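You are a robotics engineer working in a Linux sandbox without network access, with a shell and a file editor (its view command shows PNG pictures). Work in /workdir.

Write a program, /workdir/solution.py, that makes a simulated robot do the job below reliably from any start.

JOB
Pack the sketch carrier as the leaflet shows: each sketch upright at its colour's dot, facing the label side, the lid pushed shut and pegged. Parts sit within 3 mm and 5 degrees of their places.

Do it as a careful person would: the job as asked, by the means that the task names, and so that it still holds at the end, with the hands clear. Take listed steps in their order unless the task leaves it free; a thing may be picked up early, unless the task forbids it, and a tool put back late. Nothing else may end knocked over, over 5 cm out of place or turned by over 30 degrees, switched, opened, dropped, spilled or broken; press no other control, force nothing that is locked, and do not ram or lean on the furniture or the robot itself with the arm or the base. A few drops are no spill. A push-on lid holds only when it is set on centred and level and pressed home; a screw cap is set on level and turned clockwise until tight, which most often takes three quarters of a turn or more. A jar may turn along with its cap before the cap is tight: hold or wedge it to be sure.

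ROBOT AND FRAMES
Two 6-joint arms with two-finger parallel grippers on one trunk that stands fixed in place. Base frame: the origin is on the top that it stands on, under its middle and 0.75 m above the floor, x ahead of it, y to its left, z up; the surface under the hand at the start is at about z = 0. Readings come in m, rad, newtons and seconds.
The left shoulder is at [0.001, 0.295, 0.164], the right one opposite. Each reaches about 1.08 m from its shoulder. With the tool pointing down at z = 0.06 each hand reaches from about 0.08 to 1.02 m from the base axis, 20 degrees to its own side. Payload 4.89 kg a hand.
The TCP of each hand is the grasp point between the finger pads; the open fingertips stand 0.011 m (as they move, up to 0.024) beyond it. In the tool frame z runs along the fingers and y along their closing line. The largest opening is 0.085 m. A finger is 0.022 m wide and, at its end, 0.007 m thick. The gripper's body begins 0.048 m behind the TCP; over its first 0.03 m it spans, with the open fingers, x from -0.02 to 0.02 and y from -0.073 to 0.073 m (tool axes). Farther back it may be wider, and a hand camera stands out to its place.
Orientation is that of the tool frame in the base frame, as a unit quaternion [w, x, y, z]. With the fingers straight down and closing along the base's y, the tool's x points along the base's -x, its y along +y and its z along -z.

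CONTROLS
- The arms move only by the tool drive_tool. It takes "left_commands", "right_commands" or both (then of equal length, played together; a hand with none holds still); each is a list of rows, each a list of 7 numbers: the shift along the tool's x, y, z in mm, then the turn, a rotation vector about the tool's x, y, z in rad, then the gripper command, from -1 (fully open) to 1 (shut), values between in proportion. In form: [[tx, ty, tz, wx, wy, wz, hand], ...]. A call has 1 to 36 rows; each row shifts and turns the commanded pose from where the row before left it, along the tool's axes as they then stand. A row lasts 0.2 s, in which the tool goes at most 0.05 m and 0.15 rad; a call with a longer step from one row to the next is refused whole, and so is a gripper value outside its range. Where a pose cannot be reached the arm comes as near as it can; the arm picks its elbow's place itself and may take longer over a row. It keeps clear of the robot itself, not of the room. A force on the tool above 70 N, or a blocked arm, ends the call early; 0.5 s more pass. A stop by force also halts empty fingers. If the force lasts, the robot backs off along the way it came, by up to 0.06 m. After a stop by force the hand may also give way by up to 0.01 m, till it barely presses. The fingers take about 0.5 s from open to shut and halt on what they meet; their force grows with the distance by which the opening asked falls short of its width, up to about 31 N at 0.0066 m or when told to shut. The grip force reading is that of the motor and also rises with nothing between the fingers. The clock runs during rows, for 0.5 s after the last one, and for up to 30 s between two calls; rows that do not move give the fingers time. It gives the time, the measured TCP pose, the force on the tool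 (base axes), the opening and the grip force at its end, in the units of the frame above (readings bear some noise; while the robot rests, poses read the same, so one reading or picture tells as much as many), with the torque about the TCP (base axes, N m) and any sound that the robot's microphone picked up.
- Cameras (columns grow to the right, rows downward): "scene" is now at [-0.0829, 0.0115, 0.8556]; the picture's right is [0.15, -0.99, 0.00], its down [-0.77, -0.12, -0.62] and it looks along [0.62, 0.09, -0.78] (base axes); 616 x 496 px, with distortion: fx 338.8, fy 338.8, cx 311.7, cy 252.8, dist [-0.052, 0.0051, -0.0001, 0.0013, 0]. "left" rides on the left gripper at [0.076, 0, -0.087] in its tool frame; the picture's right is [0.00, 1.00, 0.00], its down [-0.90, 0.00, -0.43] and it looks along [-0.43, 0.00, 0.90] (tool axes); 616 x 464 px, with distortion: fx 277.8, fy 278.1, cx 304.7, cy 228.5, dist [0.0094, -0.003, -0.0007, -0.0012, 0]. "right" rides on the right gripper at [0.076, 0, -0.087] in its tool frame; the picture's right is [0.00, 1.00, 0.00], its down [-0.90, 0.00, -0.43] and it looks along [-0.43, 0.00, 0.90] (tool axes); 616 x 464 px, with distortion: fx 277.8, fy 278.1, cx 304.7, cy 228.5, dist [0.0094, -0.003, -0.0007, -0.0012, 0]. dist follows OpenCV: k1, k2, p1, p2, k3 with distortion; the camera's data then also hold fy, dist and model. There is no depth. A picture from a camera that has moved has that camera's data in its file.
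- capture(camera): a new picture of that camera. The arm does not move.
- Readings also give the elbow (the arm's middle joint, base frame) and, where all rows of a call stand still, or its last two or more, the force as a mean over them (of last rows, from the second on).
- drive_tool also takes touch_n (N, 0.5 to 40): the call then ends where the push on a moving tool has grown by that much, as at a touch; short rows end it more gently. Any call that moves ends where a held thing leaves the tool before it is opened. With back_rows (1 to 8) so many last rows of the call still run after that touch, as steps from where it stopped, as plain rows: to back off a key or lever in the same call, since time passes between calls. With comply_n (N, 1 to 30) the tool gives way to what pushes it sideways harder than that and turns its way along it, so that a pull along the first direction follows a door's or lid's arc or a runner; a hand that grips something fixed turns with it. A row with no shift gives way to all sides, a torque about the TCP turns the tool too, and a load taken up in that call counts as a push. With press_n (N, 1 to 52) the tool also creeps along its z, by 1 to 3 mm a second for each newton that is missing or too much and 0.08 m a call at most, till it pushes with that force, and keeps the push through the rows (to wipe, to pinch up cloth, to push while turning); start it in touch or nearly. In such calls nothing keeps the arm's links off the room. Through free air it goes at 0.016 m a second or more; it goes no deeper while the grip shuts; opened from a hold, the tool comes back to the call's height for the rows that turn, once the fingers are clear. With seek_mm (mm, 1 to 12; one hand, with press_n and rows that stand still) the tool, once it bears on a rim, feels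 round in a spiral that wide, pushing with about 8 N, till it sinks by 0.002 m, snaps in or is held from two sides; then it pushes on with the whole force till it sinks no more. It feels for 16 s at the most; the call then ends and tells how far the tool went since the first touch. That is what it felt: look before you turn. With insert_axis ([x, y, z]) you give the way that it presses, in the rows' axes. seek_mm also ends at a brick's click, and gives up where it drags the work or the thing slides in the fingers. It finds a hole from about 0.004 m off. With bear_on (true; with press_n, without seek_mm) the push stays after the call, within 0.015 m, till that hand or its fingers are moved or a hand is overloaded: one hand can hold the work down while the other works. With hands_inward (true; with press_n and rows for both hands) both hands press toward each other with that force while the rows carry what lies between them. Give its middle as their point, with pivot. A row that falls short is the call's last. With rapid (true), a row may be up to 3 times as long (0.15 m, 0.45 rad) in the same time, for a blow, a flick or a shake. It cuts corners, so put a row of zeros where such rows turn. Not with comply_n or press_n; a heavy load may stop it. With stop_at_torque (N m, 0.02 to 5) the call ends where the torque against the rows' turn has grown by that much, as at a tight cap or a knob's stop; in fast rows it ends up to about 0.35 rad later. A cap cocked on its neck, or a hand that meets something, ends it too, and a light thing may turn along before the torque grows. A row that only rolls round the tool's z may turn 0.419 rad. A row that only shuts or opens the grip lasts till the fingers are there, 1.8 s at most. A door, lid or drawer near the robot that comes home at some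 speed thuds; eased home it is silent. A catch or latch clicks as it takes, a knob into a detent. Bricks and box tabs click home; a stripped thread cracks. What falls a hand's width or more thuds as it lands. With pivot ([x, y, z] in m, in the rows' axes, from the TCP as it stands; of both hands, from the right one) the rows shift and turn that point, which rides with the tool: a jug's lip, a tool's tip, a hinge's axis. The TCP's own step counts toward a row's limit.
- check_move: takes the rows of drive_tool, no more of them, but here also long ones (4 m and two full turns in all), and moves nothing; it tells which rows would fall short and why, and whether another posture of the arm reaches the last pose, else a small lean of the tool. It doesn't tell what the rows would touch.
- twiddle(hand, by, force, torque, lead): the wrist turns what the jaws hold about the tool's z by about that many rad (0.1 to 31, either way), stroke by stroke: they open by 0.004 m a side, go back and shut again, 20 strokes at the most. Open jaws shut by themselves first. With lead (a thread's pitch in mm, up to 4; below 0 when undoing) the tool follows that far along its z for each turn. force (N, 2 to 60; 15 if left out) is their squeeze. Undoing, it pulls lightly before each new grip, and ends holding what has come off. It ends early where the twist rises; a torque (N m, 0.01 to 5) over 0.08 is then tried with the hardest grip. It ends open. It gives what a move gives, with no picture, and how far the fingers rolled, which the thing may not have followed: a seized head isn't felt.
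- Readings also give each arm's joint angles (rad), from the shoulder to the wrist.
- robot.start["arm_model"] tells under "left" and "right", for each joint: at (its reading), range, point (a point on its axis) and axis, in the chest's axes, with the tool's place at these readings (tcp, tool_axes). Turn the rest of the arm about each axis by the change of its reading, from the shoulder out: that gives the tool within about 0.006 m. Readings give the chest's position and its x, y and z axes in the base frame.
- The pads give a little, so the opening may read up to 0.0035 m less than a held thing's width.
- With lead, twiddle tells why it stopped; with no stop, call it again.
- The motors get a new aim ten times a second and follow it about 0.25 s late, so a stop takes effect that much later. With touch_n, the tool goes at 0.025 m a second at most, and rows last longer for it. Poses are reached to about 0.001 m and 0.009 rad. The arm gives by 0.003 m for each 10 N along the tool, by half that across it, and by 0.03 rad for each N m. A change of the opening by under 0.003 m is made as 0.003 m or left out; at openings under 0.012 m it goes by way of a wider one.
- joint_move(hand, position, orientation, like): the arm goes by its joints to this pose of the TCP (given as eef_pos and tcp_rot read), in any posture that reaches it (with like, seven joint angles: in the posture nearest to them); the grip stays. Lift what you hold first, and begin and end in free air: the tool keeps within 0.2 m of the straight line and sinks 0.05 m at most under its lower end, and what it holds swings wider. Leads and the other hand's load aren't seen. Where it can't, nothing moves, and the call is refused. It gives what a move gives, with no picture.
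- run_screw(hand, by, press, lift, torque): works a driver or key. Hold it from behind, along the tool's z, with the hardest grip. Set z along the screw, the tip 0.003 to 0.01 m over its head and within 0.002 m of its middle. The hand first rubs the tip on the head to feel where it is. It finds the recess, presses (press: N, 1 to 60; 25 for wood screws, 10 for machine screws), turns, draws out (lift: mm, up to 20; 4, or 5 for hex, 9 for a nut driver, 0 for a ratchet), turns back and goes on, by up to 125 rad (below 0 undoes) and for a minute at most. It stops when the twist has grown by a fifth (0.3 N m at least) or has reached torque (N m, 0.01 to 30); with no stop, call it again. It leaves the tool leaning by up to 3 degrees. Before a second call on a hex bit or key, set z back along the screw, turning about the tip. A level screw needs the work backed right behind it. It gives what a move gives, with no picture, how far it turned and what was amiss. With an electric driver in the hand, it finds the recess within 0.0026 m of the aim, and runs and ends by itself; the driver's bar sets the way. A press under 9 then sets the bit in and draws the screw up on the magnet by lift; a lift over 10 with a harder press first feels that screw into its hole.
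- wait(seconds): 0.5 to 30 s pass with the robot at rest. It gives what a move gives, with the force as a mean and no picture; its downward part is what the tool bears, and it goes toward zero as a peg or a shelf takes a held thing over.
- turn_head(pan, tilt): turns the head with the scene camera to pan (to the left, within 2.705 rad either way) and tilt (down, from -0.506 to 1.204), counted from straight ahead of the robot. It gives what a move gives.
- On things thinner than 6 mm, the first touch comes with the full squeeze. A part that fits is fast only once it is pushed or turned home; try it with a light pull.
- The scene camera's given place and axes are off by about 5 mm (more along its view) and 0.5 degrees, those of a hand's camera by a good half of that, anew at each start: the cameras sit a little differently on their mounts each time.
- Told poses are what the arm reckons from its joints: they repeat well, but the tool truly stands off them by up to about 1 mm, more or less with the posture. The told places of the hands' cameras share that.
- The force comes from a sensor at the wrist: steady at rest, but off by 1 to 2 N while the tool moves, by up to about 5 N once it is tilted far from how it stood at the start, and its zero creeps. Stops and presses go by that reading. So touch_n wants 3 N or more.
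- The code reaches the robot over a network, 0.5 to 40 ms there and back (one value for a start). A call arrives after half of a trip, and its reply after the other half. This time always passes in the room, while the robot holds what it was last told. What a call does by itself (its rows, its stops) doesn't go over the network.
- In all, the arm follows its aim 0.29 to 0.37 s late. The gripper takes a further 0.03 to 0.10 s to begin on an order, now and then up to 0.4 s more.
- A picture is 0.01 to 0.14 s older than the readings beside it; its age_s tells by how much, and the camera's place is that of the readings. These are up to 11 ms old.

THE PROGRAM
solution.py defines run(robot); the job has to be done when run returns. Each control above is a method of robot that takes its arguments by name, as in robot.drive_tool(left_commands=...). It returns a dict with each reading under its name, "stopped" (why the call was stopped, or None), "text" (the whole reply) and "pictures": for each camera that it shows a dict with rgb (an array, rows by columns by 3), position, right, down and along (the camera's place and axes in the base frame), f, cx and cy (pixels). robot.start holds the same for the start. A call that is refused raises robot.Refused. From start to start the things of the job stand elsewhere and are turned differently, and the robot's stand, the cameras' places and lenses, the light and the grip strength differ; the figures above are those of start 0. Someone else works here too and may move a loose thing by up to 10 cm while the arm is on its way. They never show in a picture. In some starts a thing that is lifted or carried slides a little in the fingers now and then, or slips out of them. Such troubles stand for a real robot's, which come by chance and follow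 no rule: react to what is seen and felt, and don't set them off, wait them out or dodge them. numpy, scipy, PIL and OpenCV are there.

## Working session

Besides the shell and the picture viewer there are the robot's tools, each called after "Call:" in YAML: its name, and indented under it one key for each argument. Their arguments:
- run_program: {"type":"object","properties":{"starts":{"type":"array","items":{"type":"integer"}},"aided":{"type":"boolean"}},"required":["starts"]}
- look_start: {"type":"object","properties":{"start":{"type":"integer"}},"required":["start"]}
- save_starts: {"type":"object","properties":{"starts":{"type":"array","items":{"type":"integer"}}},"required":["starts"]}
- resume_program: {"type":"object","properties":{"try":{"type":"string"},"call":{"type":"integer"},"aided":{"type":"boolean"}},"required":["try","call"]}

Start 0 reads:
clock: 0.0
left_eef_pos: [0.4685, 0.0784, 0.3924]
left_tcp_rot: [0.0, -0.001, 1.0, -0.001]
left_ft_force: [0.0, 0.0, 0.0]
left_wrist_torque: [0.0, 0.0, 0.0]
left_finger_gap: 0.0853
left_grasp_force: 0.1
left_joint angles: [0.442, 0.061, 0.0, 1.391, 1.452, 1.569, 0.443]
left_elbow: [0.0799, 0.4029, 0.588]
right_eef_pos: [0.6007, -0.3338, 0.3693]
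right_tcp_rot: [0.0, 0.0, 1.0, 0.0]
right_ft_force: [0.0, 0.0, 0.0]
right_wrist_torque: [0.0, 0.0, 0.0]
right_finger_gap: 0.0853
right_grasp_force: 0.0
right_joint angles: [-0.089, 0.093, 0.0, 1.415, 1.508, 1.571, -0.089]
right_elbow: [0.1001, -0.4169, 0.5869]
chest position: [-0.0001, 0.0001, 0.1638]
chest axes: [[1.0, 0.0, 0.0], [0.0, 1.0, 0.0], [0.0, 0.0, 1.0]]
head pan, tilt: [0.148, 0.895]
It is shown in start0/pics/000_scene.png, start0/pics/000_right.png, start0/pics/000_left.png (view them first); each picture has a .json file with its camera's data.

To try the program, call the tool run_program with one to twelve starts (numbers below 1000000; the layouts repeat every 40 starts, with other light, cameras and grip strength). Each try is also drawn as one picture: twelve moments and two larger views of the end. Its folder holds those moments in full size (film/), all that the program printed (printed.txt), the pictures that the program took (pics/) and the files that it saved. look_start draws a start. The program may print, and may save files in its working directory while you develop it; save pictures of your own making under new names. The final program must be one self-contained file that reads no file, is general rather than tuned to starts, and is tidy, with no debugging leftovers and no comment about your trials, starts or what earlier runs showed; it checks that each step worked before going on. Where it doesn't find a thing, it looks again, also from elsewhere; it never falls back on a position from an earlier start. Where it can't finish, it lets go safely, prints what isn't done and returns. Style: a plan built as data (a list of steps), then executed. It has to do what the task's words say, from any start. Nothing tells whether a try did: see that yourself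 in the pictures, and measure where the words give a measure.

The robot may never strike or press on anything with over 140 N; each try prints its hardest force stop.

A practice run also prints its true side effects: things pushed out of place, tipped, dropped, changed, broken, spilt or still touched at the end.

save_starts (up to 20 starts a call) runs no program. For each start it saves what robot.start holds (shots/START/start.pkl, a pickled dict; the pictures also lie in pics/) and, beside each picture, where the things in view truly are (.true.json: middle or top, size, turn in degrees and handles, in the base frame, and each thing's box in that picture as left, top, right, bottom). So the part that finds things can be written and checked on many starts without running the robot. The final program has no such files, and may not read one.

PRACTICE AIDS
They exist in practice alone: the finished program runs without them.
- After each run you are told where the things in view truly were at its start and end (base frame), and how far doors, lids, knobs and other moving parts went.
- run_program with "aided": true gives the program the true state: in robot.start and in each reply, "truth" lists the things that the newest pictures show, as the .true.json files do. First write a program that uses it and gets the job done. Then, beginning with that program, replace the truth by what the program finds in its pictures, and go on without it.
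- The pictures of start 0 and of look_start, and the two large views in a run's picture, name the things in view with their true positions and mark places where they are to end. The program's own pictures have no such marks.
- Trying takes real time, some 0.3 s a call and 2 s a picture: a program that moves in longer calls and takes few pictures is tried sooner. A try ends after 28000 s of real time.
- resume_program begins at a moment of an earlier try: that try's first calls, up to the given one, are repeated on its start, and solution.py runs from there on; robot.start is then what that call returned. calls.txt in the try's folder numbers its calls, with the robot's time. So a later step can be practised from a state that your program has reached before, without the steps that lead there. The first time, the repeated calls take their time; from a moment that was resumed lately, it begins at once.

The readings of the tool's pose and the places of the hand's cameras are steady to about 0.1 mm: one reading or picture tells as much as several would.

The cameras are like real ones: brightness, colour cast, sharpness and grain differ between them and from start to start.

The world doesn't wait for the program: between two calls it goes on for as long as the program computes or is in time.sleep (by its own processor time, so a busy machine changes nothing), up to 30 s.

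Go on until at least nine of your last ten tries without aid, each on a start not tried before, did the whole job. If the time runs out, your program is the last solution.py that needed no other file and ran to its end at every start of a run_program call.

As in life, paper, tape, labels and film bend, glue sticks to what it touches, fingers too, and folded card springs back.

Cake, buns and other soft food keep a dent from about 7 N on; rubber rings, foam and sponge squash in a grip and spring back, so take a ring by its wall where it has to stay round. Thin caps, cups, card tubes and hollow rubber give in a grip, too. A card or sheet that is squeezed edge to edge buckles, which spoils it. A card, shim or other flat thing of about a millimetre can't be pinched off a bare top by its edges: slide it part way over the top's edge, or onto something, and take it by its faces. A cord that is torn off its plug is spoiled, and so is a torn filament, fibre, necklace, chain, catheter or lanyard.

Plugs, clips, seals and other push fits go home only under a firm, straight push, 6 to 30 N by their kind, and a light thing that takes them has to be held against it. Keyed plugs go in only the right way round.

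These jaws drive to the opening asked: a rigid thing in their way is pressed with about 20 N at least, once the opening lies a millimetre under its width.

```bash
cd /workdir; ls -laR . | head -50; cat start0/pics/*.json
```

```text
.:
total 16
drwxr-xr-x  4 agent agent 4096 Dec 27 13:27 .
drwxr-xr-x 22 root  root  4096 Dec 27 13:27 ..
drwxr-xr-x  2 agent agent 4096 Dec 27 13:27 pics
drwxr-xr-x  3 agent agent 4096 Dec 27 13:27 start0

./pics:
total 8
drwxr-xr-x 2 agent agent 4096 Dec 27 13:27 .
drwxr-xr-x 4 agent agent 4096 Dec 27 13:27 ..

./start0:
total 12
drwxr-xr-x 3 agent agent 4096 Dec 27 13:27 .
drwxr-xr-x 4 agent agent 4096 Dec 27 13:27 ..
drwxr-xr-x 2 agent agent 4096 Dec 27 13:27 pics

./start0/pics:
total 1192
drwxr-xr-x 2 agent agent   4096 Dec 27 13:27 .
drwxr-xr-x 3 agent agent   4096 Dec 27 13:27 ..
-rw-r--r-- 1 agent agent    275 Jan  1  1970 000_left.json
-rw-r--r-- 1 agent agent 364662 Jan  1  1970 000_left.png
-rw-r--r-- 1 agent agent    275 Jan  1  1970 000_right.json
-rw-r--r-- 1 agent agent 356172 Jan  1  1970 000_right.png
-rw-r--r-- 1 agent agent    276 Jan  1  1970 000_scene.json
-rw-r--r-- 1 agent agent 474972 Jan  1  1970 000_scene.png
{"position": [0.3919, 0.0793, 0.4797], "right": [-0.0023, 1.0, -0.0021], "down": [0.9021, 0.0029, 0.4314], "along": [0.4314, -0.001, -0.9021], "f": 277.8, "cx": 304.7, "cy": 228.5, "fy": 278.1, "dist": [0.0094, -0.003, -0.0007, -0.0012, 0], "model": "radial", "age_s": 0.048}{"position": [0.5246, -0.3337, 0.4552], "right": [-0.0004, 1.0, 0.0001], "down": [0.9022, 0.0003, 0.4313], "along": [0.4313, 0.0002, -0.9022], "f": 277.8, "cx": 304.7, "cy": 228.5, "fy": 278.1, "dist": [0.0094, -0.003, -0.0007, -0.0012, 0], "model": "radial", "age_s": 0.042}{"position": [-0.0829, 0.0115, 0.8556], "right": [0.1476, -0.9891,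 0.0], "down": [-0.7721, -0.1152, -0.625], "along": [0.6181, 0.0922, -0.7807], "f": 338.8, "cx": 311.7, "cy": 252.8, "fy": 338.8, "dist": [-0.052, 0.0051, -0.0001, 0.0013, 0], "model": "radial", "age_s": 0.032}
```

View /workdir/start0/pics/000_scene.png

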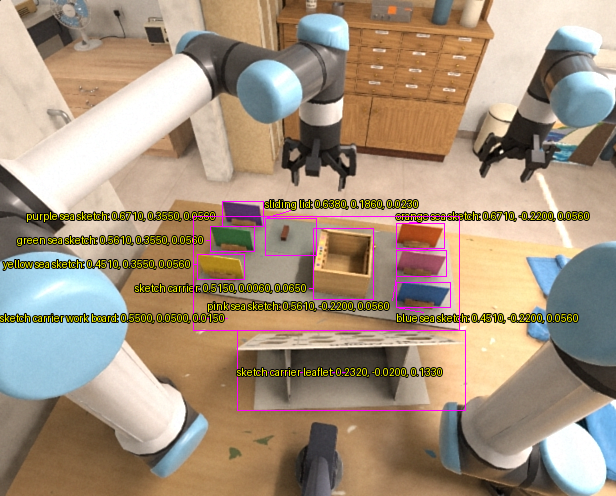

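View /workdir/start0/pics/000_right.png

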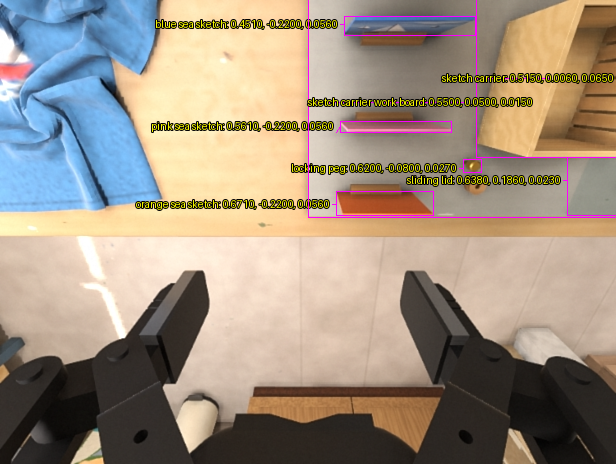

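View /workdir/start0/pics/000_left.png

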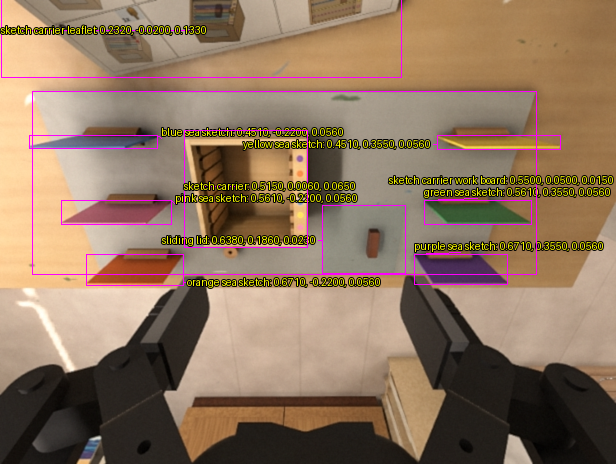

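Call:
save_starts:
  starts: [0,1,2,3,4,5,6,7,8,9,10,11,12,13,14,15,16,17,18,19]

```text
shots/0: start.pkl, pics/000_scene.true.json, pics/000_right.true.json, pics/000_left.true.json
shots/1: start.pkl, pics/000_scene.true.json, pics/000_right.true.json, pics/000_left.true.json
shots/2: start.pkl, pics/000_scene.true.json, pics/000_right.true.json, pics/000_left.true.json
shots/3: start.pkl, pics/000_scene.true.json, pics/000_right.true.json, pics/000_left.true.json
shots/4: start.pkl, pics/000_scene.true.json, pics/000_right.true.json, pics/000_left.true.json
shots/5: start.pkl, pics/000_scene.true.json, pics/000_right.true.json, pics/000_left.true.json
shots/6: start.pkl, pics/000_scene.true.json, pics/000_right.true.json, pics/000_left.true.json
shots/7: start.pkl, pics/000_scene.true.json, pics/000_right.true.json, pics/000_left.true.json
shots/8: start.pkl, pics/000_scene.true.json, pics/000_right.true.json, pics/000_left.true.json
shots/9: start.pkl, pics/000_scene.true.json, pics/000_right.true.json, pics/000_left.true.json
shots/10: start.pkl, pics/000_scene.true.json, pics/000_right.true.json, pics/000_left.true.json
shots/11: start.pkl, pics/000_scene.true.json, pics/000_right.true.json, pics/000_left.true.json
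shots/12: start.pkl, pics/000_scene.true.json, pics/000_right.true.json, pics/000_left.true.json
shots/13: start.pkl, pics/000_scene.true.json, pics/000_right.true.json, pics/000_left.true.json
shots/14: start.pkl, pics/000_scene.true.json, pics/000_right.true.json, pics/000_left.true.json
shots/15: start.pkl, pics/000_scene.true.json, pics/000_right.true.json, pics/000_left.true.json
shots/16: start.pkl, pics/000_scene.true.json, pics/000_right.true.json, pics/000_left.true.json
shots/17: start.pkl, pics/000_scene.true.json, pics/000_right.true.json, pics/000_left.true.json
start 18: the simulator could not run this start; take another
shots/19: start.pkl, pics/000_scene.true.json, pics/000_right.true.json, pics/000_left.true.json
```

Call:
look_start:
  start: 1

```text
clock: 0.0
left_eef_pos: [0.5323, 0.1765, 0.3291]
left_tcp_rot: [0.0, 0.0, 1.0, 0.0]
left_ft_force: [0.0, 0.0, 0.0]
left_wrist_torque: [0.0, 0.0, 0.0]
left_finger_gap: 0.0852
left_grasp_force: 0.0
left_joint angles: [0.222, 0.054, 0.0, 1.56, 1.614, 1.571, 0.222]
left_elbow: [0.0811, 0.408, 0.588]
right_eef_pos: [0.6537, -0.282, 0.2719]
right_tcp_rot: [0.0, 0.0, 1.0, 0.0]
right_ft_force: [0.0, 0.0, 0.0]
right_wrist_torque: [0.0, 0.0, 0.0]
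right_finger_gap: 0.0852
right_grasp_force: 0.2
right_joint angles: [0.007, 0.255, 0.0, 1.473, 1.728, 1.571, 0.007]
right_elbow: [0.167, -0.412, 0.5751]
chest position: [-0.0001, 0.0002, 0.164]
chest axes: [[1.0, 0.0, 0.0], [0.0, 1.0, 0.0], [0.0, 0.0, 1.0]]
head pan, tilt: [0.016, 0.794]
pictures: runs/002_start1/pics/000_scene.png, runs/002_start1/pics/000_right.png, runs/002_start1/pics/000_left.png
```

```bash
cd /workdir; cat shots/0/pics/000_scene.true.json; echo; cat shots/0/pics/000_left.true.json | head -c 1500; echo; python3 -c "
import pickle
d=pickle.load(open('shots/0/start.pkl','rb'))
for k,v in d.items():
    if k=='pictures':
        for c,p in v.items(): print(c,{a:(b if a!='rgb' else b.shape) for a,b in p.items()})
    else: print(k,v)
"; nproc; free -g; python3 -c "import cv2,scipy,numpy;print(cv2.__version__,scipy.__version__,numpy.__version__)"; pip list 2>/dev/null
```

```text
{"time_s": 0.0, "things": [{"name": "pink sea sketch", "centre": [0.561, -0.22, 0.056], "size": [0.125, 0.003, 0.09], "yaw": 90.0, "tilt": 2, "foot_top_z": [0.011, 0.101], "box": [396, 250, 446, 276]}, {"name": "yellow sea sketch", "centre": [0.451, 0.355, 0.056], "size": [0.125, 0.003, 0.09], "yaw": 90.0, "tilt": 2, "foot_top_z": [0.011, 0.101], "box": [197, 254, 244, 279]}, {"name": "blue sea sketch", "centre": [0.451, -0.22, 0.056], "size": [0.125, 0.003, 0.09], "yaw": 90.0, "tilt": 2, "foot_top_z": [0.011, 0.101], "box": [396, 282, 450, 307]}, {"name": "green sea sketch", "centre": [0.561, 0.355, 0.056], "size": [0.125, 0.003, 0.09], "yaw": 90.0, "tilt": 2, "foot_top_z": [0.011, 0.101], "box": [210, 226, 254, 251]}, {"name": "orange sea sketch", "centre": [0.671, -0.22, 0.056], "size": [0.125, 0.003, 0.09], "yaw": 90.0, "tilt": 2, "foot_top_z": [0.011, 0.101], "box": [396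, 223, 444, 248]}, {"name": "purple sea sketch", "centre": [0.671, 0.355, 0.056], "size": [0.125, 0.003, 0.09], "yaw": 90.0, "tilt": 2, "foot_top_z": [0.011, 0.101], "box": [222, 201, 263, 226]}, {"name": "sliding lid", "centre": [0.638, 0.186, 0.023], "size": [0.145, 0.144, 0.024], "yaw": 90.0, "tilt": 0, "foot_top_z": [0.011, 0.035], "box": [265, 218, 316, 255]}, {"name": "locking peg", "centre": [0.62, -0.08, 0.027], "size": [0.016, 0.016, 0.032], "yaw": 16.0, "tilt": 0, "foot_top_z": [0.011, 0.043]}, {"name": "sketch carrier", "centre": [0.515, 0.006, 0.065], "size": [0.152, 0.152, 0.109], "yaw": 90.0, "tilt": 0, "foot_top_z": [0.011, 0.12], "box": [313, 228, 373, 299]}, {"name": "sketch carrier work board", "centre": [0.55, 0.05, 0.015], "size": [0.76, 0.33, 0.03], "yaw": 90.0, "tilt": 0, "foot_top_z": [0.0, 0.031], "box": [193, 216, 459, 330]}, {"name": "sketch carrier leaflet", "centre": [0.232, -0.02, 0.133], "size": [0.42, 0.193, 0.265], "yaw": 101.0, "tilt": 0, "foot_top_z": [0.0, 0.265], "box": [237, 330, 465, 410]}]}
{"time_s": 0.0, "things": [{"name": "pink sea sketch", "centre": [0.561, -0.22, 0.056], "size": [0.125, 0.003, 0.09], "yaw": 90.0, "tilt": 2, "foot_top_z": [0.011, 0.101], "box": [61, 200, 171, 224]}, {"name": "yellow sea sketch", "centre": [0.451, 0.355, 0.056], "size": [0.125, 0.003, 0.09], "yaw": 90.0, "tilt": 2, "foot_top_z": [0.011, 0.101], "box": [437, 135, 560, 149]}, {"name": "blue sea sketch", "centre": [0.451, -0.22, 0.056], "size": [0.125, 0.003, 0.09], "yaw": 90.0, "tilt": 2, "foot_top_z": [0.011, 0.101], "box": [29, 135, 157, 148]}, {"name": "green sea sketch", "centre": [0.561, 0.355, 0.056], "size": [0.125, 0.003, 0.09], "yaw": 90.0, "tilt": 2, "foot_top_z": [0.011, 0.101], "box": [424, 200, 531, 224]}, {"name": "orange sea sketch",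 "centre": [0.671, -0.22, 0.056], "size": [0.125, 0.003, 0.09], "yaw": 90.0, "tilt": 2, "foot_top_z": [0.011, 0.101], "box": [86, 254, 183, 285]}, {"name": "purple sea sketch", "centre": [0.671, 0.355, 0.056], "size": [0.125, 0.003, 0.09], "yaw": 90.0, "tilt": 2, "foot_top_z": [0.011, 0.101], "box": [414, 254, 507, 284]}, {"name": "sliding lid", "centre": [0.638, 0.186, 0.023], "size": [0.145, 0.144, 0.024], "yaw": 90.0, "tilt": 0, "foot_top_z": [0.011, 0.035], "box": [322, 205, 405, 273]}, {"name": "locking peg", "centre": [0.62, -0.08, 0.027], "size": [0.016, 0.016, 0.032], "yaw": 16.0, "tilt": 0, "foot_top_z": [0.011, 0.043]}, {"name": "sketch carrier", "centre": [0.515, 0.006, 0.065], "size": [0.152, 0.152, 0.109], "yaw": 90.0, "
stopped None
text clock: 0.0
left_eef_pos: [0.4685, 0.0784, 0.3924]
left_tcp_rot: [0.0, -0.001, 1.0, -0.001]
left_ft_force: [0.0, 0.0, 0.0]
left_wrist_torque: [0.0, 0.0, 0.0]
left_finger_gap: 0.0853
left_grasp_force: 0.1
left_joint angles: [0.442, 0.061, 0.0, 1.391, 1.452, 1.569, 0.443]
left_elbow: [0.0799, 0.4029, 0.588]
right_eef_pos: [0.6007, -0.3338, 0.3693]
right_tcp_rot: [0.0, 0.0, 1.0, 0.0]
right_ft_force: [0.0, 0.0, 0.0]
right_wrist_torque: [0.0, 0.0, 0.0]
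right_finger_gap: 0.0853
right_grasp_force: 0.0
right_joint angles: [-0.089, 0.093, 0.0, 1.415, 1.508, 1.571, -0.089]
right_elbow: [0.1001, -0.4169, 0.5869]
chest position: [-0.0001, 0.0001, 0.1638]
chest axes: [[1.0, 0.0, 0.0], [0.0, 1.0, 0.0], [0.0, 0.0, 1.0]]
head pan, tilt: [0.148, 0.895]
clock 0.0
left_eef_pos [0.4685, 0.0784, 0.3924]
left_tcp_rot [0.0, -0.001, 1.0, -0.001]
left_ft_force [0.0, 0.0, 0.0]
left_wrist_torque [0.0, 0.0, 0.0]
left_finger_gap 0.0853
left_grasp_force 0.1
left_joint angles [0.442, 0.061, 0.0, 1.391, 1.452, 1.569, 0.443]
left_elbow [0.0799, 0.4029, 0.588]
right_eef_pos [0.6007, -0.3338, 0.3693]
right_tcp_rot [0.0, 0.0, 1.0, 0.0]
right_ft_force [0.0, 0.0, 0.0]
right_wrist_torque [0.0, 0.0, 0.0]
right_finger_gap 0.0853
right_grasp_force 0.0
right_joint angles [-0.089, 0.093, 0.0, 1.415, 1.508, 1.571, -0.089]
right_elbow [0.1001, -0.4169, 0.5869]
chest position [-0.0001, 0.0001, 0.1638]
chest axes [[1.0, 0.0, 0.0], [0.0, 1.0, 0.0], [0.0, 0.0, 1.0]]
head pan, tilt [0.148, 0.895]
scene {'position': array([-0.0829,  0.0115,  0.8556]), 'right': array([ 0.1476, -0.9891,  0.    ]), 'down': array([-0.7721, -0.1152, -0.625 ]), 'along': array([ 0.6181,  0.0922, -0.7807]), 'f': 338.8, 'cx': 311.7, 'cy': 252.8, 'fy': 338.8, 'dist': array([-0.052 ,  0.0051, -0.0001,  0.0013,  0.    ]), 'model': 'radial', 'age_s': 0.032, 'rgb': (496, 616, 3)}
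right {'position': array([ 0.5246, -0.3337,  0.4552]), 'right': array([-4.e-04,  1.e+00,  1.e-04]), 'down': array([9.022e-01, 3.000e-04, 4.313e-01]), 'along': array([ 4.313e-01,  2.000e-04, -9.022e-01]), 'f': 277.8, 'cx': 304.7, 'cy': 228.5, 'fy': 278.1, 'dist': array([ 0.0094, -0.003 , -0.0007, -0.0012,  0.    ]), 'model': 'radial', 'age_s': 0.042, 'rgb': (464, 616, 3)}
left {'position': array([0.3919, 0.0793, 0.4797]), 'right': array([-0.0023,  1.    , -0.0021]), 'down': array([0.9021, 0.0029, 0.4314]), 'along': array([ 0.4314, -0.001 , -0.9021]), 'f': 277.8, 'cx': 304.7, 'cy': 228.5, 'fy': 278.1, 'dist': array([ 0.0094, -0.003 , -0.0007, -0.0012,  0.    ]), 'model': 'radial', 'age_s': 0.048, 'rgb': (464, 616, 3)}
arm_model {'left': {'at': [0.44122, 0.06074, 0.0, 1.39155, 1.45281, 1.5694, 0.44262], 'range': [[-2.96706, 2.96706], [-1.65806, 1.95477], [0.0, 0.0], [0.03491, 2.86234], [-1.15192, 4.76475], [-2.96706, 2.96706], [-3.05433, 3.05433]], 'point': [[0.06, 0.42, 0.0], [0.0011, 0.2952, 0.0], [0.0011, 0.2952, 0.0], [0.0804, 0.4026, 0.4242], [0.4323, 0.2364, 0.4706], [0.3781, 0.1216, 0.4706], [0.4685, 0.0787, 0.3707]], 'axis': [[0.0, 0.0, -1.0], [0.427, 0.9043, 0.0], [0.0, 0.0, 0.0], [0.427, 0.9043, 0.0], [-0.427, -0.9043, 0.0], [0.9043, -0.427, 0.0006], [0.0001, 0.0016, 1.0]], 'slides': [False, False, False, False, False, False, False], 'tcp': [0.4685, 0.0785, 0.2286], 'tool_axes': [[-1.0, -0.0014, 0.0001], [-0.0014, 1.0, -0.0016], [-0.0001, -0.0016, -1.0]]}, 'right': {'at': [-0.08936, 0.09338, 0.0, 1.41581, 1.50884, 1.57045, -0.08901], 'range': [[-2.96706, 2.96706], [-1.65806, 1.95477], [0.0, 0.0], [0.03491, 2.86234], [-1.15192, 4.76475], [-2.96706, 2.96706], [-3.05433, 3.05433]], 'point': [[0.06, -0.42, 0.0], [0.0723, -0.2826, 0.0], [0.0723, -0.2826, 0.0], [0.1001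, -0.4166, 0.4232], [0.4898, -0.4515, 0.4473], [0.5011, -0.325, 0.4473], [0.6007, -0.3339, 0.3473]], 'axis': [[0.0, 0.0, 1.0], [0.0893, 0.996, 0.0], [0.0, 0.0, 0.0], [0.0893, 0.996, 0.0], [-0.0893, -0.996, 0.0], [-0.996, 0.0893, 0.0003], [-0.0003, 0.0004, -1.0]], 'slides': [False, False, False, False, False, False, False], 'tcp': [0.6006, -0.3338, 0.2053], 'tool_axes': [[-1.0, 0.0005, 0.0003], [0.0005, 1.0, 0.0004], [-0.0003, 0.0004, -1.0]]}}
2
               total        used        free      shared  buff/cache   available
Mem:               3           0           3           0           0           3
Swap:              0           0           0
4.12.0 1.16.1 2.3.5
```

View /workdir/runs/002_start1/pics/000_scene.png

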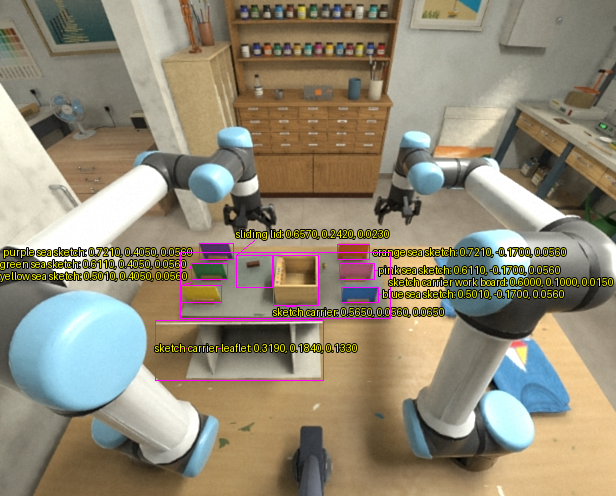

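View /workdir/runs/002_start1/pics/000_left.png

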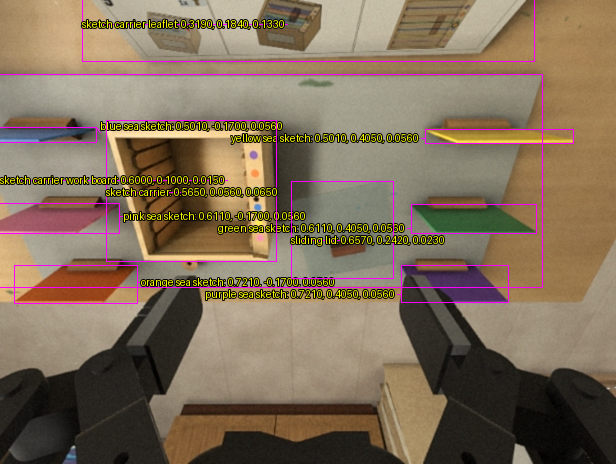

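Call:
save_starts:
  starts: [20,21,22,23,24,25,26,27,28,29,30,31,32,33,34,35,36,37,38,39]

```text
shots/20: start.pkl, pics/000_scene.true.json, pics/000_right.true.json, pics/000_left.true.json
shots/21: start.pkl, pics/000_scene.true.json, pics/000_right.true.json, pics/000_left.true.json
shots/22: start.pkl, pics/000_scene.true.json, pics/000_right.true.json, pics/000_left.true.json
shots/23: start.pkl, pics/000_scene.true.json, pics/000_right.true.json, pics/000_left.true.json
shots/24: start.pkl, pics/000_scene.true.json, pics/000_right.true.json, pics/000_left.true.json
shots/25: start.pkl, pics/000_scene.true.json, pics/000_right.true.json, pics/000_left.true.json
shots/26: start.pkl, pics/000_scene.true.json, pics/000_right.true.json, pics/000_left.true.json
shots/27: start.pkl, pics/000_scene.true.json, pics/000_right.true.json, pics/000_left.true.json
shots/28: start.pkl, pics/000_scene.true.json, pics/000_right.true.json, pics/000_left.true.json
shots/29: start.pkl, pics/000_scene.true.json, pics/000_right.true.json, pics/000_left.true.json
shots/30: start.pkl, pics/000_scene.true.json, pics/000_right.true.json, pics/000_left.true.json
shots/31: start.pkl, pics/000_scene.true.json, pics/000_right.true.json, pics/000_left.true.json
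shots/32: start.pkl, pics/000_scene.true.json, pics/000_right.true.json, pics/000_left.true.json
shots/33: start.pkl, pics/000_scene.true.json, pics/000_right.true.json, pics/000_left.true.json
shots/34: start.pkl, pics/000_scene.true.json, pics/000_right.true.json, pics/000_left.true.json
shots/35: start.pkl, pics/000_scene.true.json, pics/000_right.true.json, pics/000_left.true.json
shots/36: start.pkl, pics/000_scene.true.json, pics/000_right.true.json, pics/000_left.true.json
shots/37: start.pkl, pics/000_scene.true.json, pics/000_right.true.json, pics/000_left.true.json
shots/38: start.pkl, pics/000_scene.true.json, pics/000_right.true.json, pics/000_left.true.json
shots/39: start.pkl, pics/000_scene.true.json, pics/000_right.true.json, pics/000_left.true.json
```

```bash
cd /workdir; mkdir -p dev; cat > dev/tab.py <<'E'
import json,glob,pickle,os,sys
for s in range(40):
    if not os.path.exists(f'shots/{s}/start.pkl'): continue
    T={}
    for f in glob.glob(f'shots/{s}/pics/*.true.json'):
        for t in json.load(open(f))['things']: T[t['name']]=t
    d=pickle.load(open(f'shots/{s}/start.pkl','rb'))
    b=T['sketch carrier work board']['centre']
    print('==',s,'board',b,T['sketch carrier work board']['yaw'],'L',d['left_eef_pos'],'R',d['right_eef_pos'],d['head pan, tilt'],d['chest position'])
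    o=[]
    for n,t in sorted(T.items()):
        if 'board' in n: continue
        c=t['centre']
        o.append(f"{n.replace(' sea sketch','').replace('sketch carrier','C')}:{(c[0]-b[0])*1000:.0f},{(c[1]-b[1])*1000:.0f}/{t['yaw']:.0f}")
    print('   ',' '.join(o))
E
python3 dev/tab.py
```

```text
== 0 board [0.55, 0.05, 0.015] 90.0 L [0.4685, 0.0784, 0.3924] R [0.6007, -0.3338, 0.3693] [0.148, 0.895] [-0.0001, 0.0001, 0.1638]
    blue:-99,-270/90 green:11,305/90 locking peg:70,-130/16 orange:121,-270/90 pink:11,-270/90 purple:121,305/90 C:-35,-44/90 C leaflet:-318,-70/101 sliding lid:88,136/90 yellow:-99,305/90
== 1 board [0.6, 0.1, 0.015] 90.0 L [0.5323, 0.1765, 0.3291] R [0.6537, -0.282, 0.2719] [0.016, 0.794] [-0.0001, 0.0002, 0.164]
    blue:-99,-270/90 green:11,305/90 locking peg:62,-147/-44 orange:121,-270/90 pink:11,-270/90 purple:121,305/90 C:-35,-44/90 C leaflet:-281,84/91 sliding lid:57,142/12 yellow:-99,305/90
== 2 board [0.5, 0.05, 0.015] 90.0 L [0.47, 0.0715, 0.3972] R [0.6049, -0.434, 0.312] [0.089, 0.939] [0.0, -0.0, 0.164]
    blue:-99,-270/90 green:11,305/90 locking peg:89,-175/112 orange:121,-270/90 pink:11,-270/90 purple:121,305/90 C:-35,-44/90 C leaflet:-311,16/84 sliding lid:88,136/90 yellow:-99,305/90
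== 3 board [0.55, 0.05, 0.015] 90.0 L [0.5538, 0.0888, 0.3658] R [0.5967, -0.3978, 0.3251] [0.141, 1.054] [0.0001, 0.0, 0.1639]
    blue:-99,-270/90 green:11,305/90 locking peg:103,-174/125 orange:121,-270/90 pink:11,-270/90 purple:121,305/90 C:-35,-44/90 C leaflet:-305,-60/94 sliding lid:88,136/90 yellow:-99,305/90
== 4 board [0.55, 0.05, 0.015] 90.0 L [0.5294, 0.186, 0.3646] R [0.4678, -0.3095, 0.3831] [-0.003, 0.878] [0.0001, 0.0001, 0.164]
    blue:-99,-270/90 green:11,305/90 locking peg:71,-203/161 orange:121,-270/90 pink:11,-270/90 purple:121,305/90 C:-35,-44/90 sliding lid:88,136/90 yellow:-99,305/90
== 5 board [0.55, 0.05, 0.015] 90.0 L [0.5397, 0.1532, 0.3509] R [0.5992, -0.3109, 0.3402] [0.066, 0.883] [-0.0, -0.0, 0.1639]
    blue:-99,-270/90 green:11,305/90 locking peg:77,-168/137 orange:121,-270/90 pink:11,-270/90 purple:121,305/90 C:-35,-44/90 C leaflet:-325,-51/96 sliding lid:88,136/90 yellow:-99,305/90
== 6 board [0.55, 0.05, 0.015] 90.0 L [0.5285, 0.1887, 0.2939] R [0.4912, -0.2705, 0.3203] [0.248, 0.792] [-0.0001, -0.0, 0.1641]
    blue:-99,-270/90 green:11,305/90 locking peg:68,-84/-103 orange:121,-270/90 pink:11,-270/90 purple:121,305/90 C:-35,-44/90 C leaflet:-334,-2/85 sliding lid:123,150/2 yellow:-99,305/90
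== 7 board [0.5, 0.05, 0.015] 90.0 L [0.6406, 0.0904, 0.2875] R [0.6769, -0.4404, 0.2969] [0.239, 0.97] [-0.0002, -0.0002, 0.164]
    blue:-99,-270/90 green:11,305/90 locking peg:134,-180/83 orange:121,-270/90 pink:11,-270/90 purple:121,305/90 C:-35,-44/90 sliding lid:88,136/90 yellow:-99,305/90
== 8 board [0.5, -0.05, 0.015] 90.0 L [0.4745, -0.0169, 0.3946] R [0.2709, -0.2784, 0.3213] [-0.077, 0.953] [0.0, 0.0001, 0.1639]
    blue:-99,-270/90 green:11,305/90 locking peg:170,-109/-56 orange:121,-270/90 pink:11,-270/90 purple:121,305/90 C:-35,-44/90 C leaflet:-314,-14/88 sliding lid:88,136/90 yellow:-99,305/90
== 9 board [0.6, 0.0, 0.015] 90.0 L [0.5449, 0.1338, 0.338] R [0.4953, -0.4209, 0.3278] [0.077, 0.876] [-0.0001, -0.0001, 0.1641]
    blue:-99,-270/90 green:11,305/90 locking peg:81,-148/28 orange:121,-270/90 pink:11,-270/90 purple:121,305/90 C:-35,-44/90 C leaflet:-297,4/92 sliding lid:88,136/90 yellow:-99,305/90
== 10 board [0.6, 0.05, 0.015] 90.0 L [0.5554, 0.0732, 0.3189] R [0.5311, -0.2879, 0.3004] [0.089, 0.852] [0.0002, -0.0001, 0.164]
    blue:-99,-270/90 green:11,305/90 locking peg:105,-76/-162 orange:121,-270/90 pink:11,-270/90 purple:121,305/90 C:-35,-44/90 C leaflet:-311,-25/92 sliding lid:133,61/-90 yellow:-99,305/90
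== 11 board [0.55, -0.05, 0.015] 90.0 L [0.4695, 0.0718, 0.3968] R [0.2786, -0.2706, 0.3868] [0.024, 0.888] [-0.0001, -0.0, 0.1642]
    blue:-99,-270/90 green:11,305/90 locking peg:179,-136/-134 orange:121,-270/90 pink:11,-270/90 purple:121,305/90 C:-35,-44/90 C leaflet:-336,-21/81 sliding lid:88,136/90 yellow:-99,305/90
== 12 board [0.55, 0.05, 0.015] 90.0 L [0.5347, 0.1698, 0.39] R [0.5629, -0.4168, 0.3421] [0.059, 0.902] [-0.0001, -0.0002, 0.1639]
    blue:-99,-270/90 green:11,305/90 locking peg:137,-134/171 orange:121,-270/90 pink:11,-270/90 purple:121,305/90 C:-35,-44/90 C leaflet:-324,23/82 sliding lid:54,145/176 yellow:-99,305/90
== 13 board [0.6, 0.1, 0.015] 90.0 L [0.5369, 0.1627, 0.2949] R [0.5298, -0.2848, 0.3558] [0.115, 0.962] [-0.0002, -0.0002, 0.1641]
    blue:-99,-270/90 green:11,305/90 locking peg:94,-176/-45 orange:121,-270/90 pink:11,-270/90 purple:121,305/90 C:-35,-44/90 C leaflet:-293,-125/90 sliding lid:92,150/176 yellow:-99,305/90
== 14 board [0.55, 0.05, 0.015] 90.0 L [0.5963, 0.1637, 0.3029] R [0.5371, -0.3901, 0.3354] [0.079, 0.909] [0.0, -0.0, 0.1638]
    blue:-99,-270/90 green:11,305/90 locking peg:159,-151/-22 orange:121,-270/90 pink:11,-270/90 purple:121,305/90 C:-35,-44/90 C leaflet:-326,36/96 sliding lid:38,144/-4 yellow:-99,305/90
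== 15 board [0.55, 0.05, 0.015] 90.0 L [0.5549, 0.0824, 0.3214] R [0.4801, -0.2896, 0.3214] [0.093, 0.85] [-0.0001, -0.0, 0.1638]
    blue:-99,-270/90 green:11,305/90 locking peg:176,-157/166 orange:121,-270/90 pink:11,-270/90 purple:121,305/90 C:-35,-44/90 C leaflet:-326,-20/81 sliding lid:88,136/90 yellow:-99,305/90
== 16 board [0.5, 0.0, 0.015] 90.0 L [0.5539, 0.0885, 0.3608] R [0.5623, -0.4328, 0.3802] [-0.005, 0.939] [-0.0001, -0.0001, 0.164]
    blue:-99,-270/90 green:11,305/90 locking peg:119,-182/-179 orange:121,-270/90 pink:11,-270/90 purple:121,305/90 C:-35,-44/90 sliding lid:57,131/100 yellow:-99,305/90
== 17 board [0.55, 0.05, 0.015] 90.0 L [0.5407, 0.149, 0.3204] R [0.5554, -0.3537, 0.3937] [0.059, 0.894] [-0.0001, 0.0001, 0.1641]
    blue:-99,-270/90 green:11,305/90 locking peg:160,-141/-37 orange:121,-270/90 pink:11,-270/90 purple:121,305/90 C:-35,-44/90 C leaflet:-307,96/95 sliding lid:88,136/90 yellow:-99,305/90
== 19 board [0.55, 0.05, 0.015] 90.0 L [0.5306, 0.1813, 0.2918] R [0.5811, -0.3638, 0.3642] [0.284, 1.004] [-0.0, -0.0, 0.1638]
    blue:-99,-270/90 green:11,305/90 locking peg:90,-73/-2 orange:121,-270/90 pink:11,-270/90 purple:121,305/90 C:-35,-44/90 C leaflet:-303,-51/85 sliding lid:88,136/90 yellow:-99,305/90
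== 20 board [0.6, -0.05, 0.015] 90.0 L [0.5508, 0.1076, 0.339] R [0.548, -0.4067, 0.331] [-0.045, 0.869] [0.0001, 0.0, 0.1639]
    blue:-99,-270/90 green:11,305/90 locking peg:178,-114/15 orange:121,-270/90 pink:11,-270/90 purple:121,305/90 C:-35,-44/90 C leaflet:-313,-92/89 sliding lid:88,136/90 yellow:-99,305/90
== 21 board [0.5, 0.0, 0.015] 90.0 L [0.4682, 0.0792, 0.3803] R [0.5545, -0.4624, 0.3762] [0.049, 0.935] [0.0001, -0.0, 0.164]
    blue:-99,-270/90 green:11,305/90 locking peg:41,-182/-162 orange:121,-270/90 pink:11,-270/90 purple:121,305/90 C:-35,-44/90 C leaflet:-305,99/91 sliding lid:88,136/90 yellow:-99,305/90
== 22 board [0.55, 0.05, 0.015] 90.0 L [0.5404, 0.1509, 0.3505] R [0.622, -0.3829, 0.3231] [0.274, 0.918] [-0.0, 0.0, 0.1641]
    blue:-99,-270/90 green:11,305/90 locking peg:175,-190/-107 orange:121,-270/90 pink:11,-270/90 purple:121,305/90 C:-35,-44/90 C leaflet:-323,49/89 sliding lid:107,140/163 yellow:-99,305/90
== 23 board [0.6, -0.05, 0.015] 90.0 L [0.5595, 0.0368, 0.3609] R [0.5847, -0.4093, 0.3946] [-0.084, 0.853] [0.0, 0.0002, 0.1641]
    blue:-99,-270/90 green:11,305/90 locking peg:131,-88/146 orange:121,-270/90 pink:11,-270/90 purple:121,305/90 C:-35,-44/90 C leaflet:-326,2/85 sliding lid:88,136/90 yellow:-99,305/90
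== 24 board [0.6, 0.1, 0.015] 90.0 L [0.5674, 0.2313, 0.3726] R [0.5224, -0.2052, 0.3486] [0.138, 0.859] [-0.0001, -0.0001, 0.164]
    blue:-99,-270/90 green:11,305/90 locking peg:61,-171/-27 orange:121,-270/90 pink:11,-270/90 purple:121,305/90 C:-35,-44/90 C leaflet:-326,-100/82 sliding lid:131,142/175 yellow:-99,305/90
== 25 board [0.55, 0.05, 0.015] 90.0 L [0.4682, 0.0782, 0.3799] R [0.6249, -0.4444, 0.3126] [0.15, 0.913] [0.0001, -0.0, 0.164]Traceback (most recent call last):
  File "/workdir/dev/tab.py", line 14, in <module>
    o.append(f"{n.replace(' sea sketch','').replace('sketch carrier','C')}:{(c[0]-b[0])*1000:.0f},{(c[1]-b[1])*1000:.0f}/{t['yaw']:.0f}")
                                                                                                                          ~^^^^^^^
KeyError: 'yaw'
```

```bash
cd /workdir; sed -i "s/{t\['yaw'\]:.0f}/{t.get('yaw')}/" dev/tab.py; python3 dev/tab.py | tail -30; grep -o '{"name": "locking peg[^}]*}' shots/25/pics/*.true.json; python3 - <<'E'
import pickle,cv2,numpy as np
ims=[]
for s in [0,1,2,3,4,6]:
    d=pickle.load(open(f'shots/{s}/start.pkl','rb'))
    ims.append(d['pictures']['left']['rgb'][:,:,::-1])
cv2.imwrite('dev/m.png',np.vstack([np.hstack(ims[:2]),np.hstack(ims[2:4]),np.hstack(ims[4:])]))
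E
```

```text
== 17 board [0.55, 0.05, 0.015] 90.0 L [0.5407, 0.149, 0.3204] R [0.5554, -0.3537, 0.3937] [0.059, 0.894] [-0.0001, 0.0001, 0.1641]
    blue:-99,-270/90.0 green:11,305/90.0 locking peg:160,-141/-37.0 orange:121,-270/90.0 pink:11,-270/90.0 purple:121,305/90.0 C:-35,-44/90.0 C leaflet:-307,96/95.0 sliding lid:88,136/90.0 yellow:-99,305/90.0
== 19 board [0.55, 0.05, 0.015] 90.0 L [0.5306, 0.1813, 0.2918] R [0.5811, -0.3638, 0.3642] [0.284, 1.004] [-0.0, -0.0, 0.1638]
    blue:-99,-270/90.0 green:11,305/90.0 locking peg:90,-73/-2.0 orange:121,-270/90.0 pink:11,-270/90.0 purple:121,305/90.0 C:-35,-44/90.0 C leaflet:-303,-51/85.0 sliding lid:88,136/90.0 yellow:-99,305/90.0
== 20 board [0.6, -0.05, 0.015] 90.0 L [0.5508, 0.1076, 0.339] R [0.548, -0.4067, 0.331] [-0.045, 0.869] [0.0001, 0.0, 0.1639]
    blue:-99,-270/90.0 green:11,305/90.0 locking peg:178,-114/15.0 orange:121,-270/90.0 pink:11,-270/90.0 purple:121,305/90.0 C:-35,-44/90.0 C leaflet:-313,-92/89.0 sliding lid:88,136/90.0 yellow:-99,305/90.0
== 21 board [0.5, 0.0, 0.015] 90.0 L [0.4682, 0.0792, 0.3803] R [0.5545, -0.4624, 0.3762] [0.049, 0.935] [0.0001, -0.0, 0.164]
    blue:-99,-270/90.0 green:11,305/90.0 locking peg:41,-182/-162.0 orange:121,-270/90.0 pink:11,-270/90.0 purple:121,305/90.0 C:-35,-44/90.0 C leaflet:-305,99/91.0 sliding lid:88,136/90.0 yellow:-99,305/90.0
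== 22 board [0.55, 0.05, 0.015] 90.0 L [0.5404, 0.1509, 0.3505] R [0.622, -0.3829, 0.3231] [0.274, 0.918] [-0.0, 0.0, 0.1641]
    blue:-99,-270/90.0 green:11,305/90.0 locking peg:175,-190/-107.0 orange:121,-270/90.0 pink:11,-270/90.0 purple:121,305/90.0 C:-35,-44/90.0 C leaflet:-323,49/89.0 sliding lid:107,140/163.0 yellow:-99,305/90.0
== 23 board [0.6, -0.05, 0.015] 90.0 L [0.5595, 0.0368, 0.3609] R [0.5847, -0.4093, 0.3946] [-0.084, 0.853] [0.0, 0.0002, 0.1641]
    blue:-99,-270/90.0 green:11,305/90.0 locking peg:131,-88/146.0 orange:121,-270/90.0 pink:11,-270/90.0 purple:121,305/90.0 C:-35,-44/90.0 C leaflet:-326,2/85.0 sliding lid:88,136/90.0 yellow:-99,305/90.0
== 24 board [0.6, 0.1, 0.015] 90.0 L [0.5674, 0.2313, 0.3726] R [0.5224, -0.2052, 0.3486] [0.138, 0.859] [-0.0001, -0.0001, 0.164]
    blue:-99,-270/90.0 green:11,305/90.0 locking peg:61,-171/-27.0 orange:121,-270/90.0 pink:11,-270/90.0 purple:121,305/90.0 C:-35,-44/90.0 C leaflet:-326,-100/82.0 sliding lid:131,142/175.0 yellow:-99,305/90.0
== 25 board [0.55, 0.05, 0.015] 90.0 L [0.4682, 0.0782, 0.3799] R [0.6249, -0.4444, 0.3126] [0.15, 0.913] [0.0001, -0.0, 0.164]
    blue:-99,-270/90.0 blue t-shirt:-42,-791/None green:11,305/90.0 locking peg:73,-182/-102.0 orange:121,-270/90.0 pink:11,-270/90.0 purple:121,305/90.0 C:-35,-44/90.0 C leaflet:-332,-36/80.0 sliding lid:88,136/90.0 yellow:-99,305/90.0
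== 26 board [0.55, 0.0, 0.015] 90.0 L [0.4635, 0.1029, 0.3657] R [0.4625, -0.318, 0.3738] [0.051, 0.899] [0.0001, 0.0001, 0.164]
    blue:-99,-270/90.0 green:11,305/90.0 locking peg:122,-155/59.0 orange:121,-270/90.0 pink:11,-270/90.0 purple:121,305/90.0 C:-35,-44/90.0 C leaflet:-307,94/92.0 sliding lid:88,136/90.0 yellow:-99,305/90.0
== 27 board [0.55, 0.1, 0.015] 90.0 L [0.5391, 0.1557, 0.3026] R [0.6011, -0.2966, 0.3076] [0.152, 0.909] [0.0, -0.0002, 0.1641]
    blue:-99,-270/90.0 green:11,305/90.0 locking peg:154,-111/-67.0 orange:121,-270/90.0 pink:11,-270/90.0 purple:121,305/90.0 C:-35,-44/90.0 C leaflet:-315,52/93.0 sliding lid:88,136/90.0 yellow:-99,305/90.0
== 28 board [0.6, 0.05, 0.015] 90.0 L [0.4658, 0.0932, 0.3621] R [0.5744, -0.2881, 0.3029] [0.108, 0.883] [-0.0, 0.0, 0.1639]
    blue:-99,-270/90.0 green:11,305/90.0 locking peg:52,-171/130.0 orange:121,-270/90.0 pink:11,-270/90.0 purple:121,305/90.0 C:-35,-44/90.0 C leaflet:-309,-16/91.0 sliding lid:80,140/13.0 yellow:-99,305/90.0
== 29 board [0.6, 0.0, 0.015] 90.0 L [0.5417, 0.1465, 0.3404] R [0.4713, -0.3034, 0.3666] [0.138, 0.653] [0.0001, 0.0, 0.164]
    blue:-99,-270/90.0 green:11,305/90.0 locking peg:84,-196/-48.0 orange:121,-270/90.0 pink:11,-270/90.0 purple:121,305/90.0 C:-35,-44/90.0 C leaflet:-285,-21/89.0 sliding lid:88,136/90.0 yellow:-99,305/90.0
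== 30 board [0.55, 0.1, 0.015] 90.0 L [0.5262, 0.1946, 0.3158] R [0.6151, -0.301, 0.3021] [0.134, 0.817] [-0.0001, 0.0001, 0.1639]
    blue:-99,-270/90.0 green:11,305/90.0 locking peg:72,-165/5.0 orange:121,-270/90.0 pink:11,-270/90.0 purple:121,305/90.0 C:-35,-44/90.0 C leaflet:-311,-107/84.0 sliding lid:88,136/90.0 yellow:-99,305/90.0
== 31 board [0.55, 0.0, 0.015] 90.0 L [0.5599, 0.0313, 0.3506] R [0.5344, -0.3589, 0.3328] [-0.023, 0.887] [0.0001, 0.0001, 0.1642]
    blue:-99,-270/90.0 green:11,305/90.0 locking peg:152,-174/-3.0 orange:121,-270/90.0 pink:11,-270/90.0 purple:121,305/90.0 C:-35,-44/90.0 C leaflet:-335,-21/103.0 sliding lid:38,129/-1.0 yellow:-99,305/90.0
== 32 board [0.6, -0.05, 0.015] 90.0 L [0.5508, 0.1083, 0.3432] R [0.4818, -0.3534, 0.3174] [-0.204, 0.691] [0.0002, 0.0, 0.1641]
    blue:-99,-270/90.0 green:11,305/90.0 locking peg:67,-101/157.0 orange:121,-270/90.0 pink:11,-270/90.0 purple:121,305/90.0 C:-35,-44/90.0 C leaflet:-308,-29/88.0 sliding lid:88,136/90.0 yellow:-99,305/90.0
shots/25/pics/000_left.true.json:{"name": "locking peg", "centre": [0.623, -0.132, 0.027], "size": [0.016, 0.016, 0.032], "yaw": -102.0, "tilt": 0, "foot_top_z": [0.011, 0.043], "box": [179, 236, 191, 249]}
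shots/25/pics/000_right.true.json:{"name": "locking peg", "centre": [0.623, -0.132, 0.027], "size": [0.016, 0.016, 0.032], "yaw": -102.0, "tilt": 0, "foot_top_z": [0.011, 0.043], "box": [533, 152, 559, 166]}
shots/25/pics/000_scene.true.json:{"name": "locking peg", "centre": [0.623, -0.132, 0.027], "size": [0.016, 0.016, 0.032], "yaw": -102.0, "tilt": 0, "foot_top_z": [0.011, 0.043], "box": [390, 241, 396, 249]}Traceback (most recent call last):
  File "/workdir/dev/tab.py", line 8, in <module>
    b=T['sketch carrier work board']['centre']
      ~^^^^^^^^^^^^^^^^^^^^^^^^^^^^^
KeyError: 'sketch carrier work board'
```

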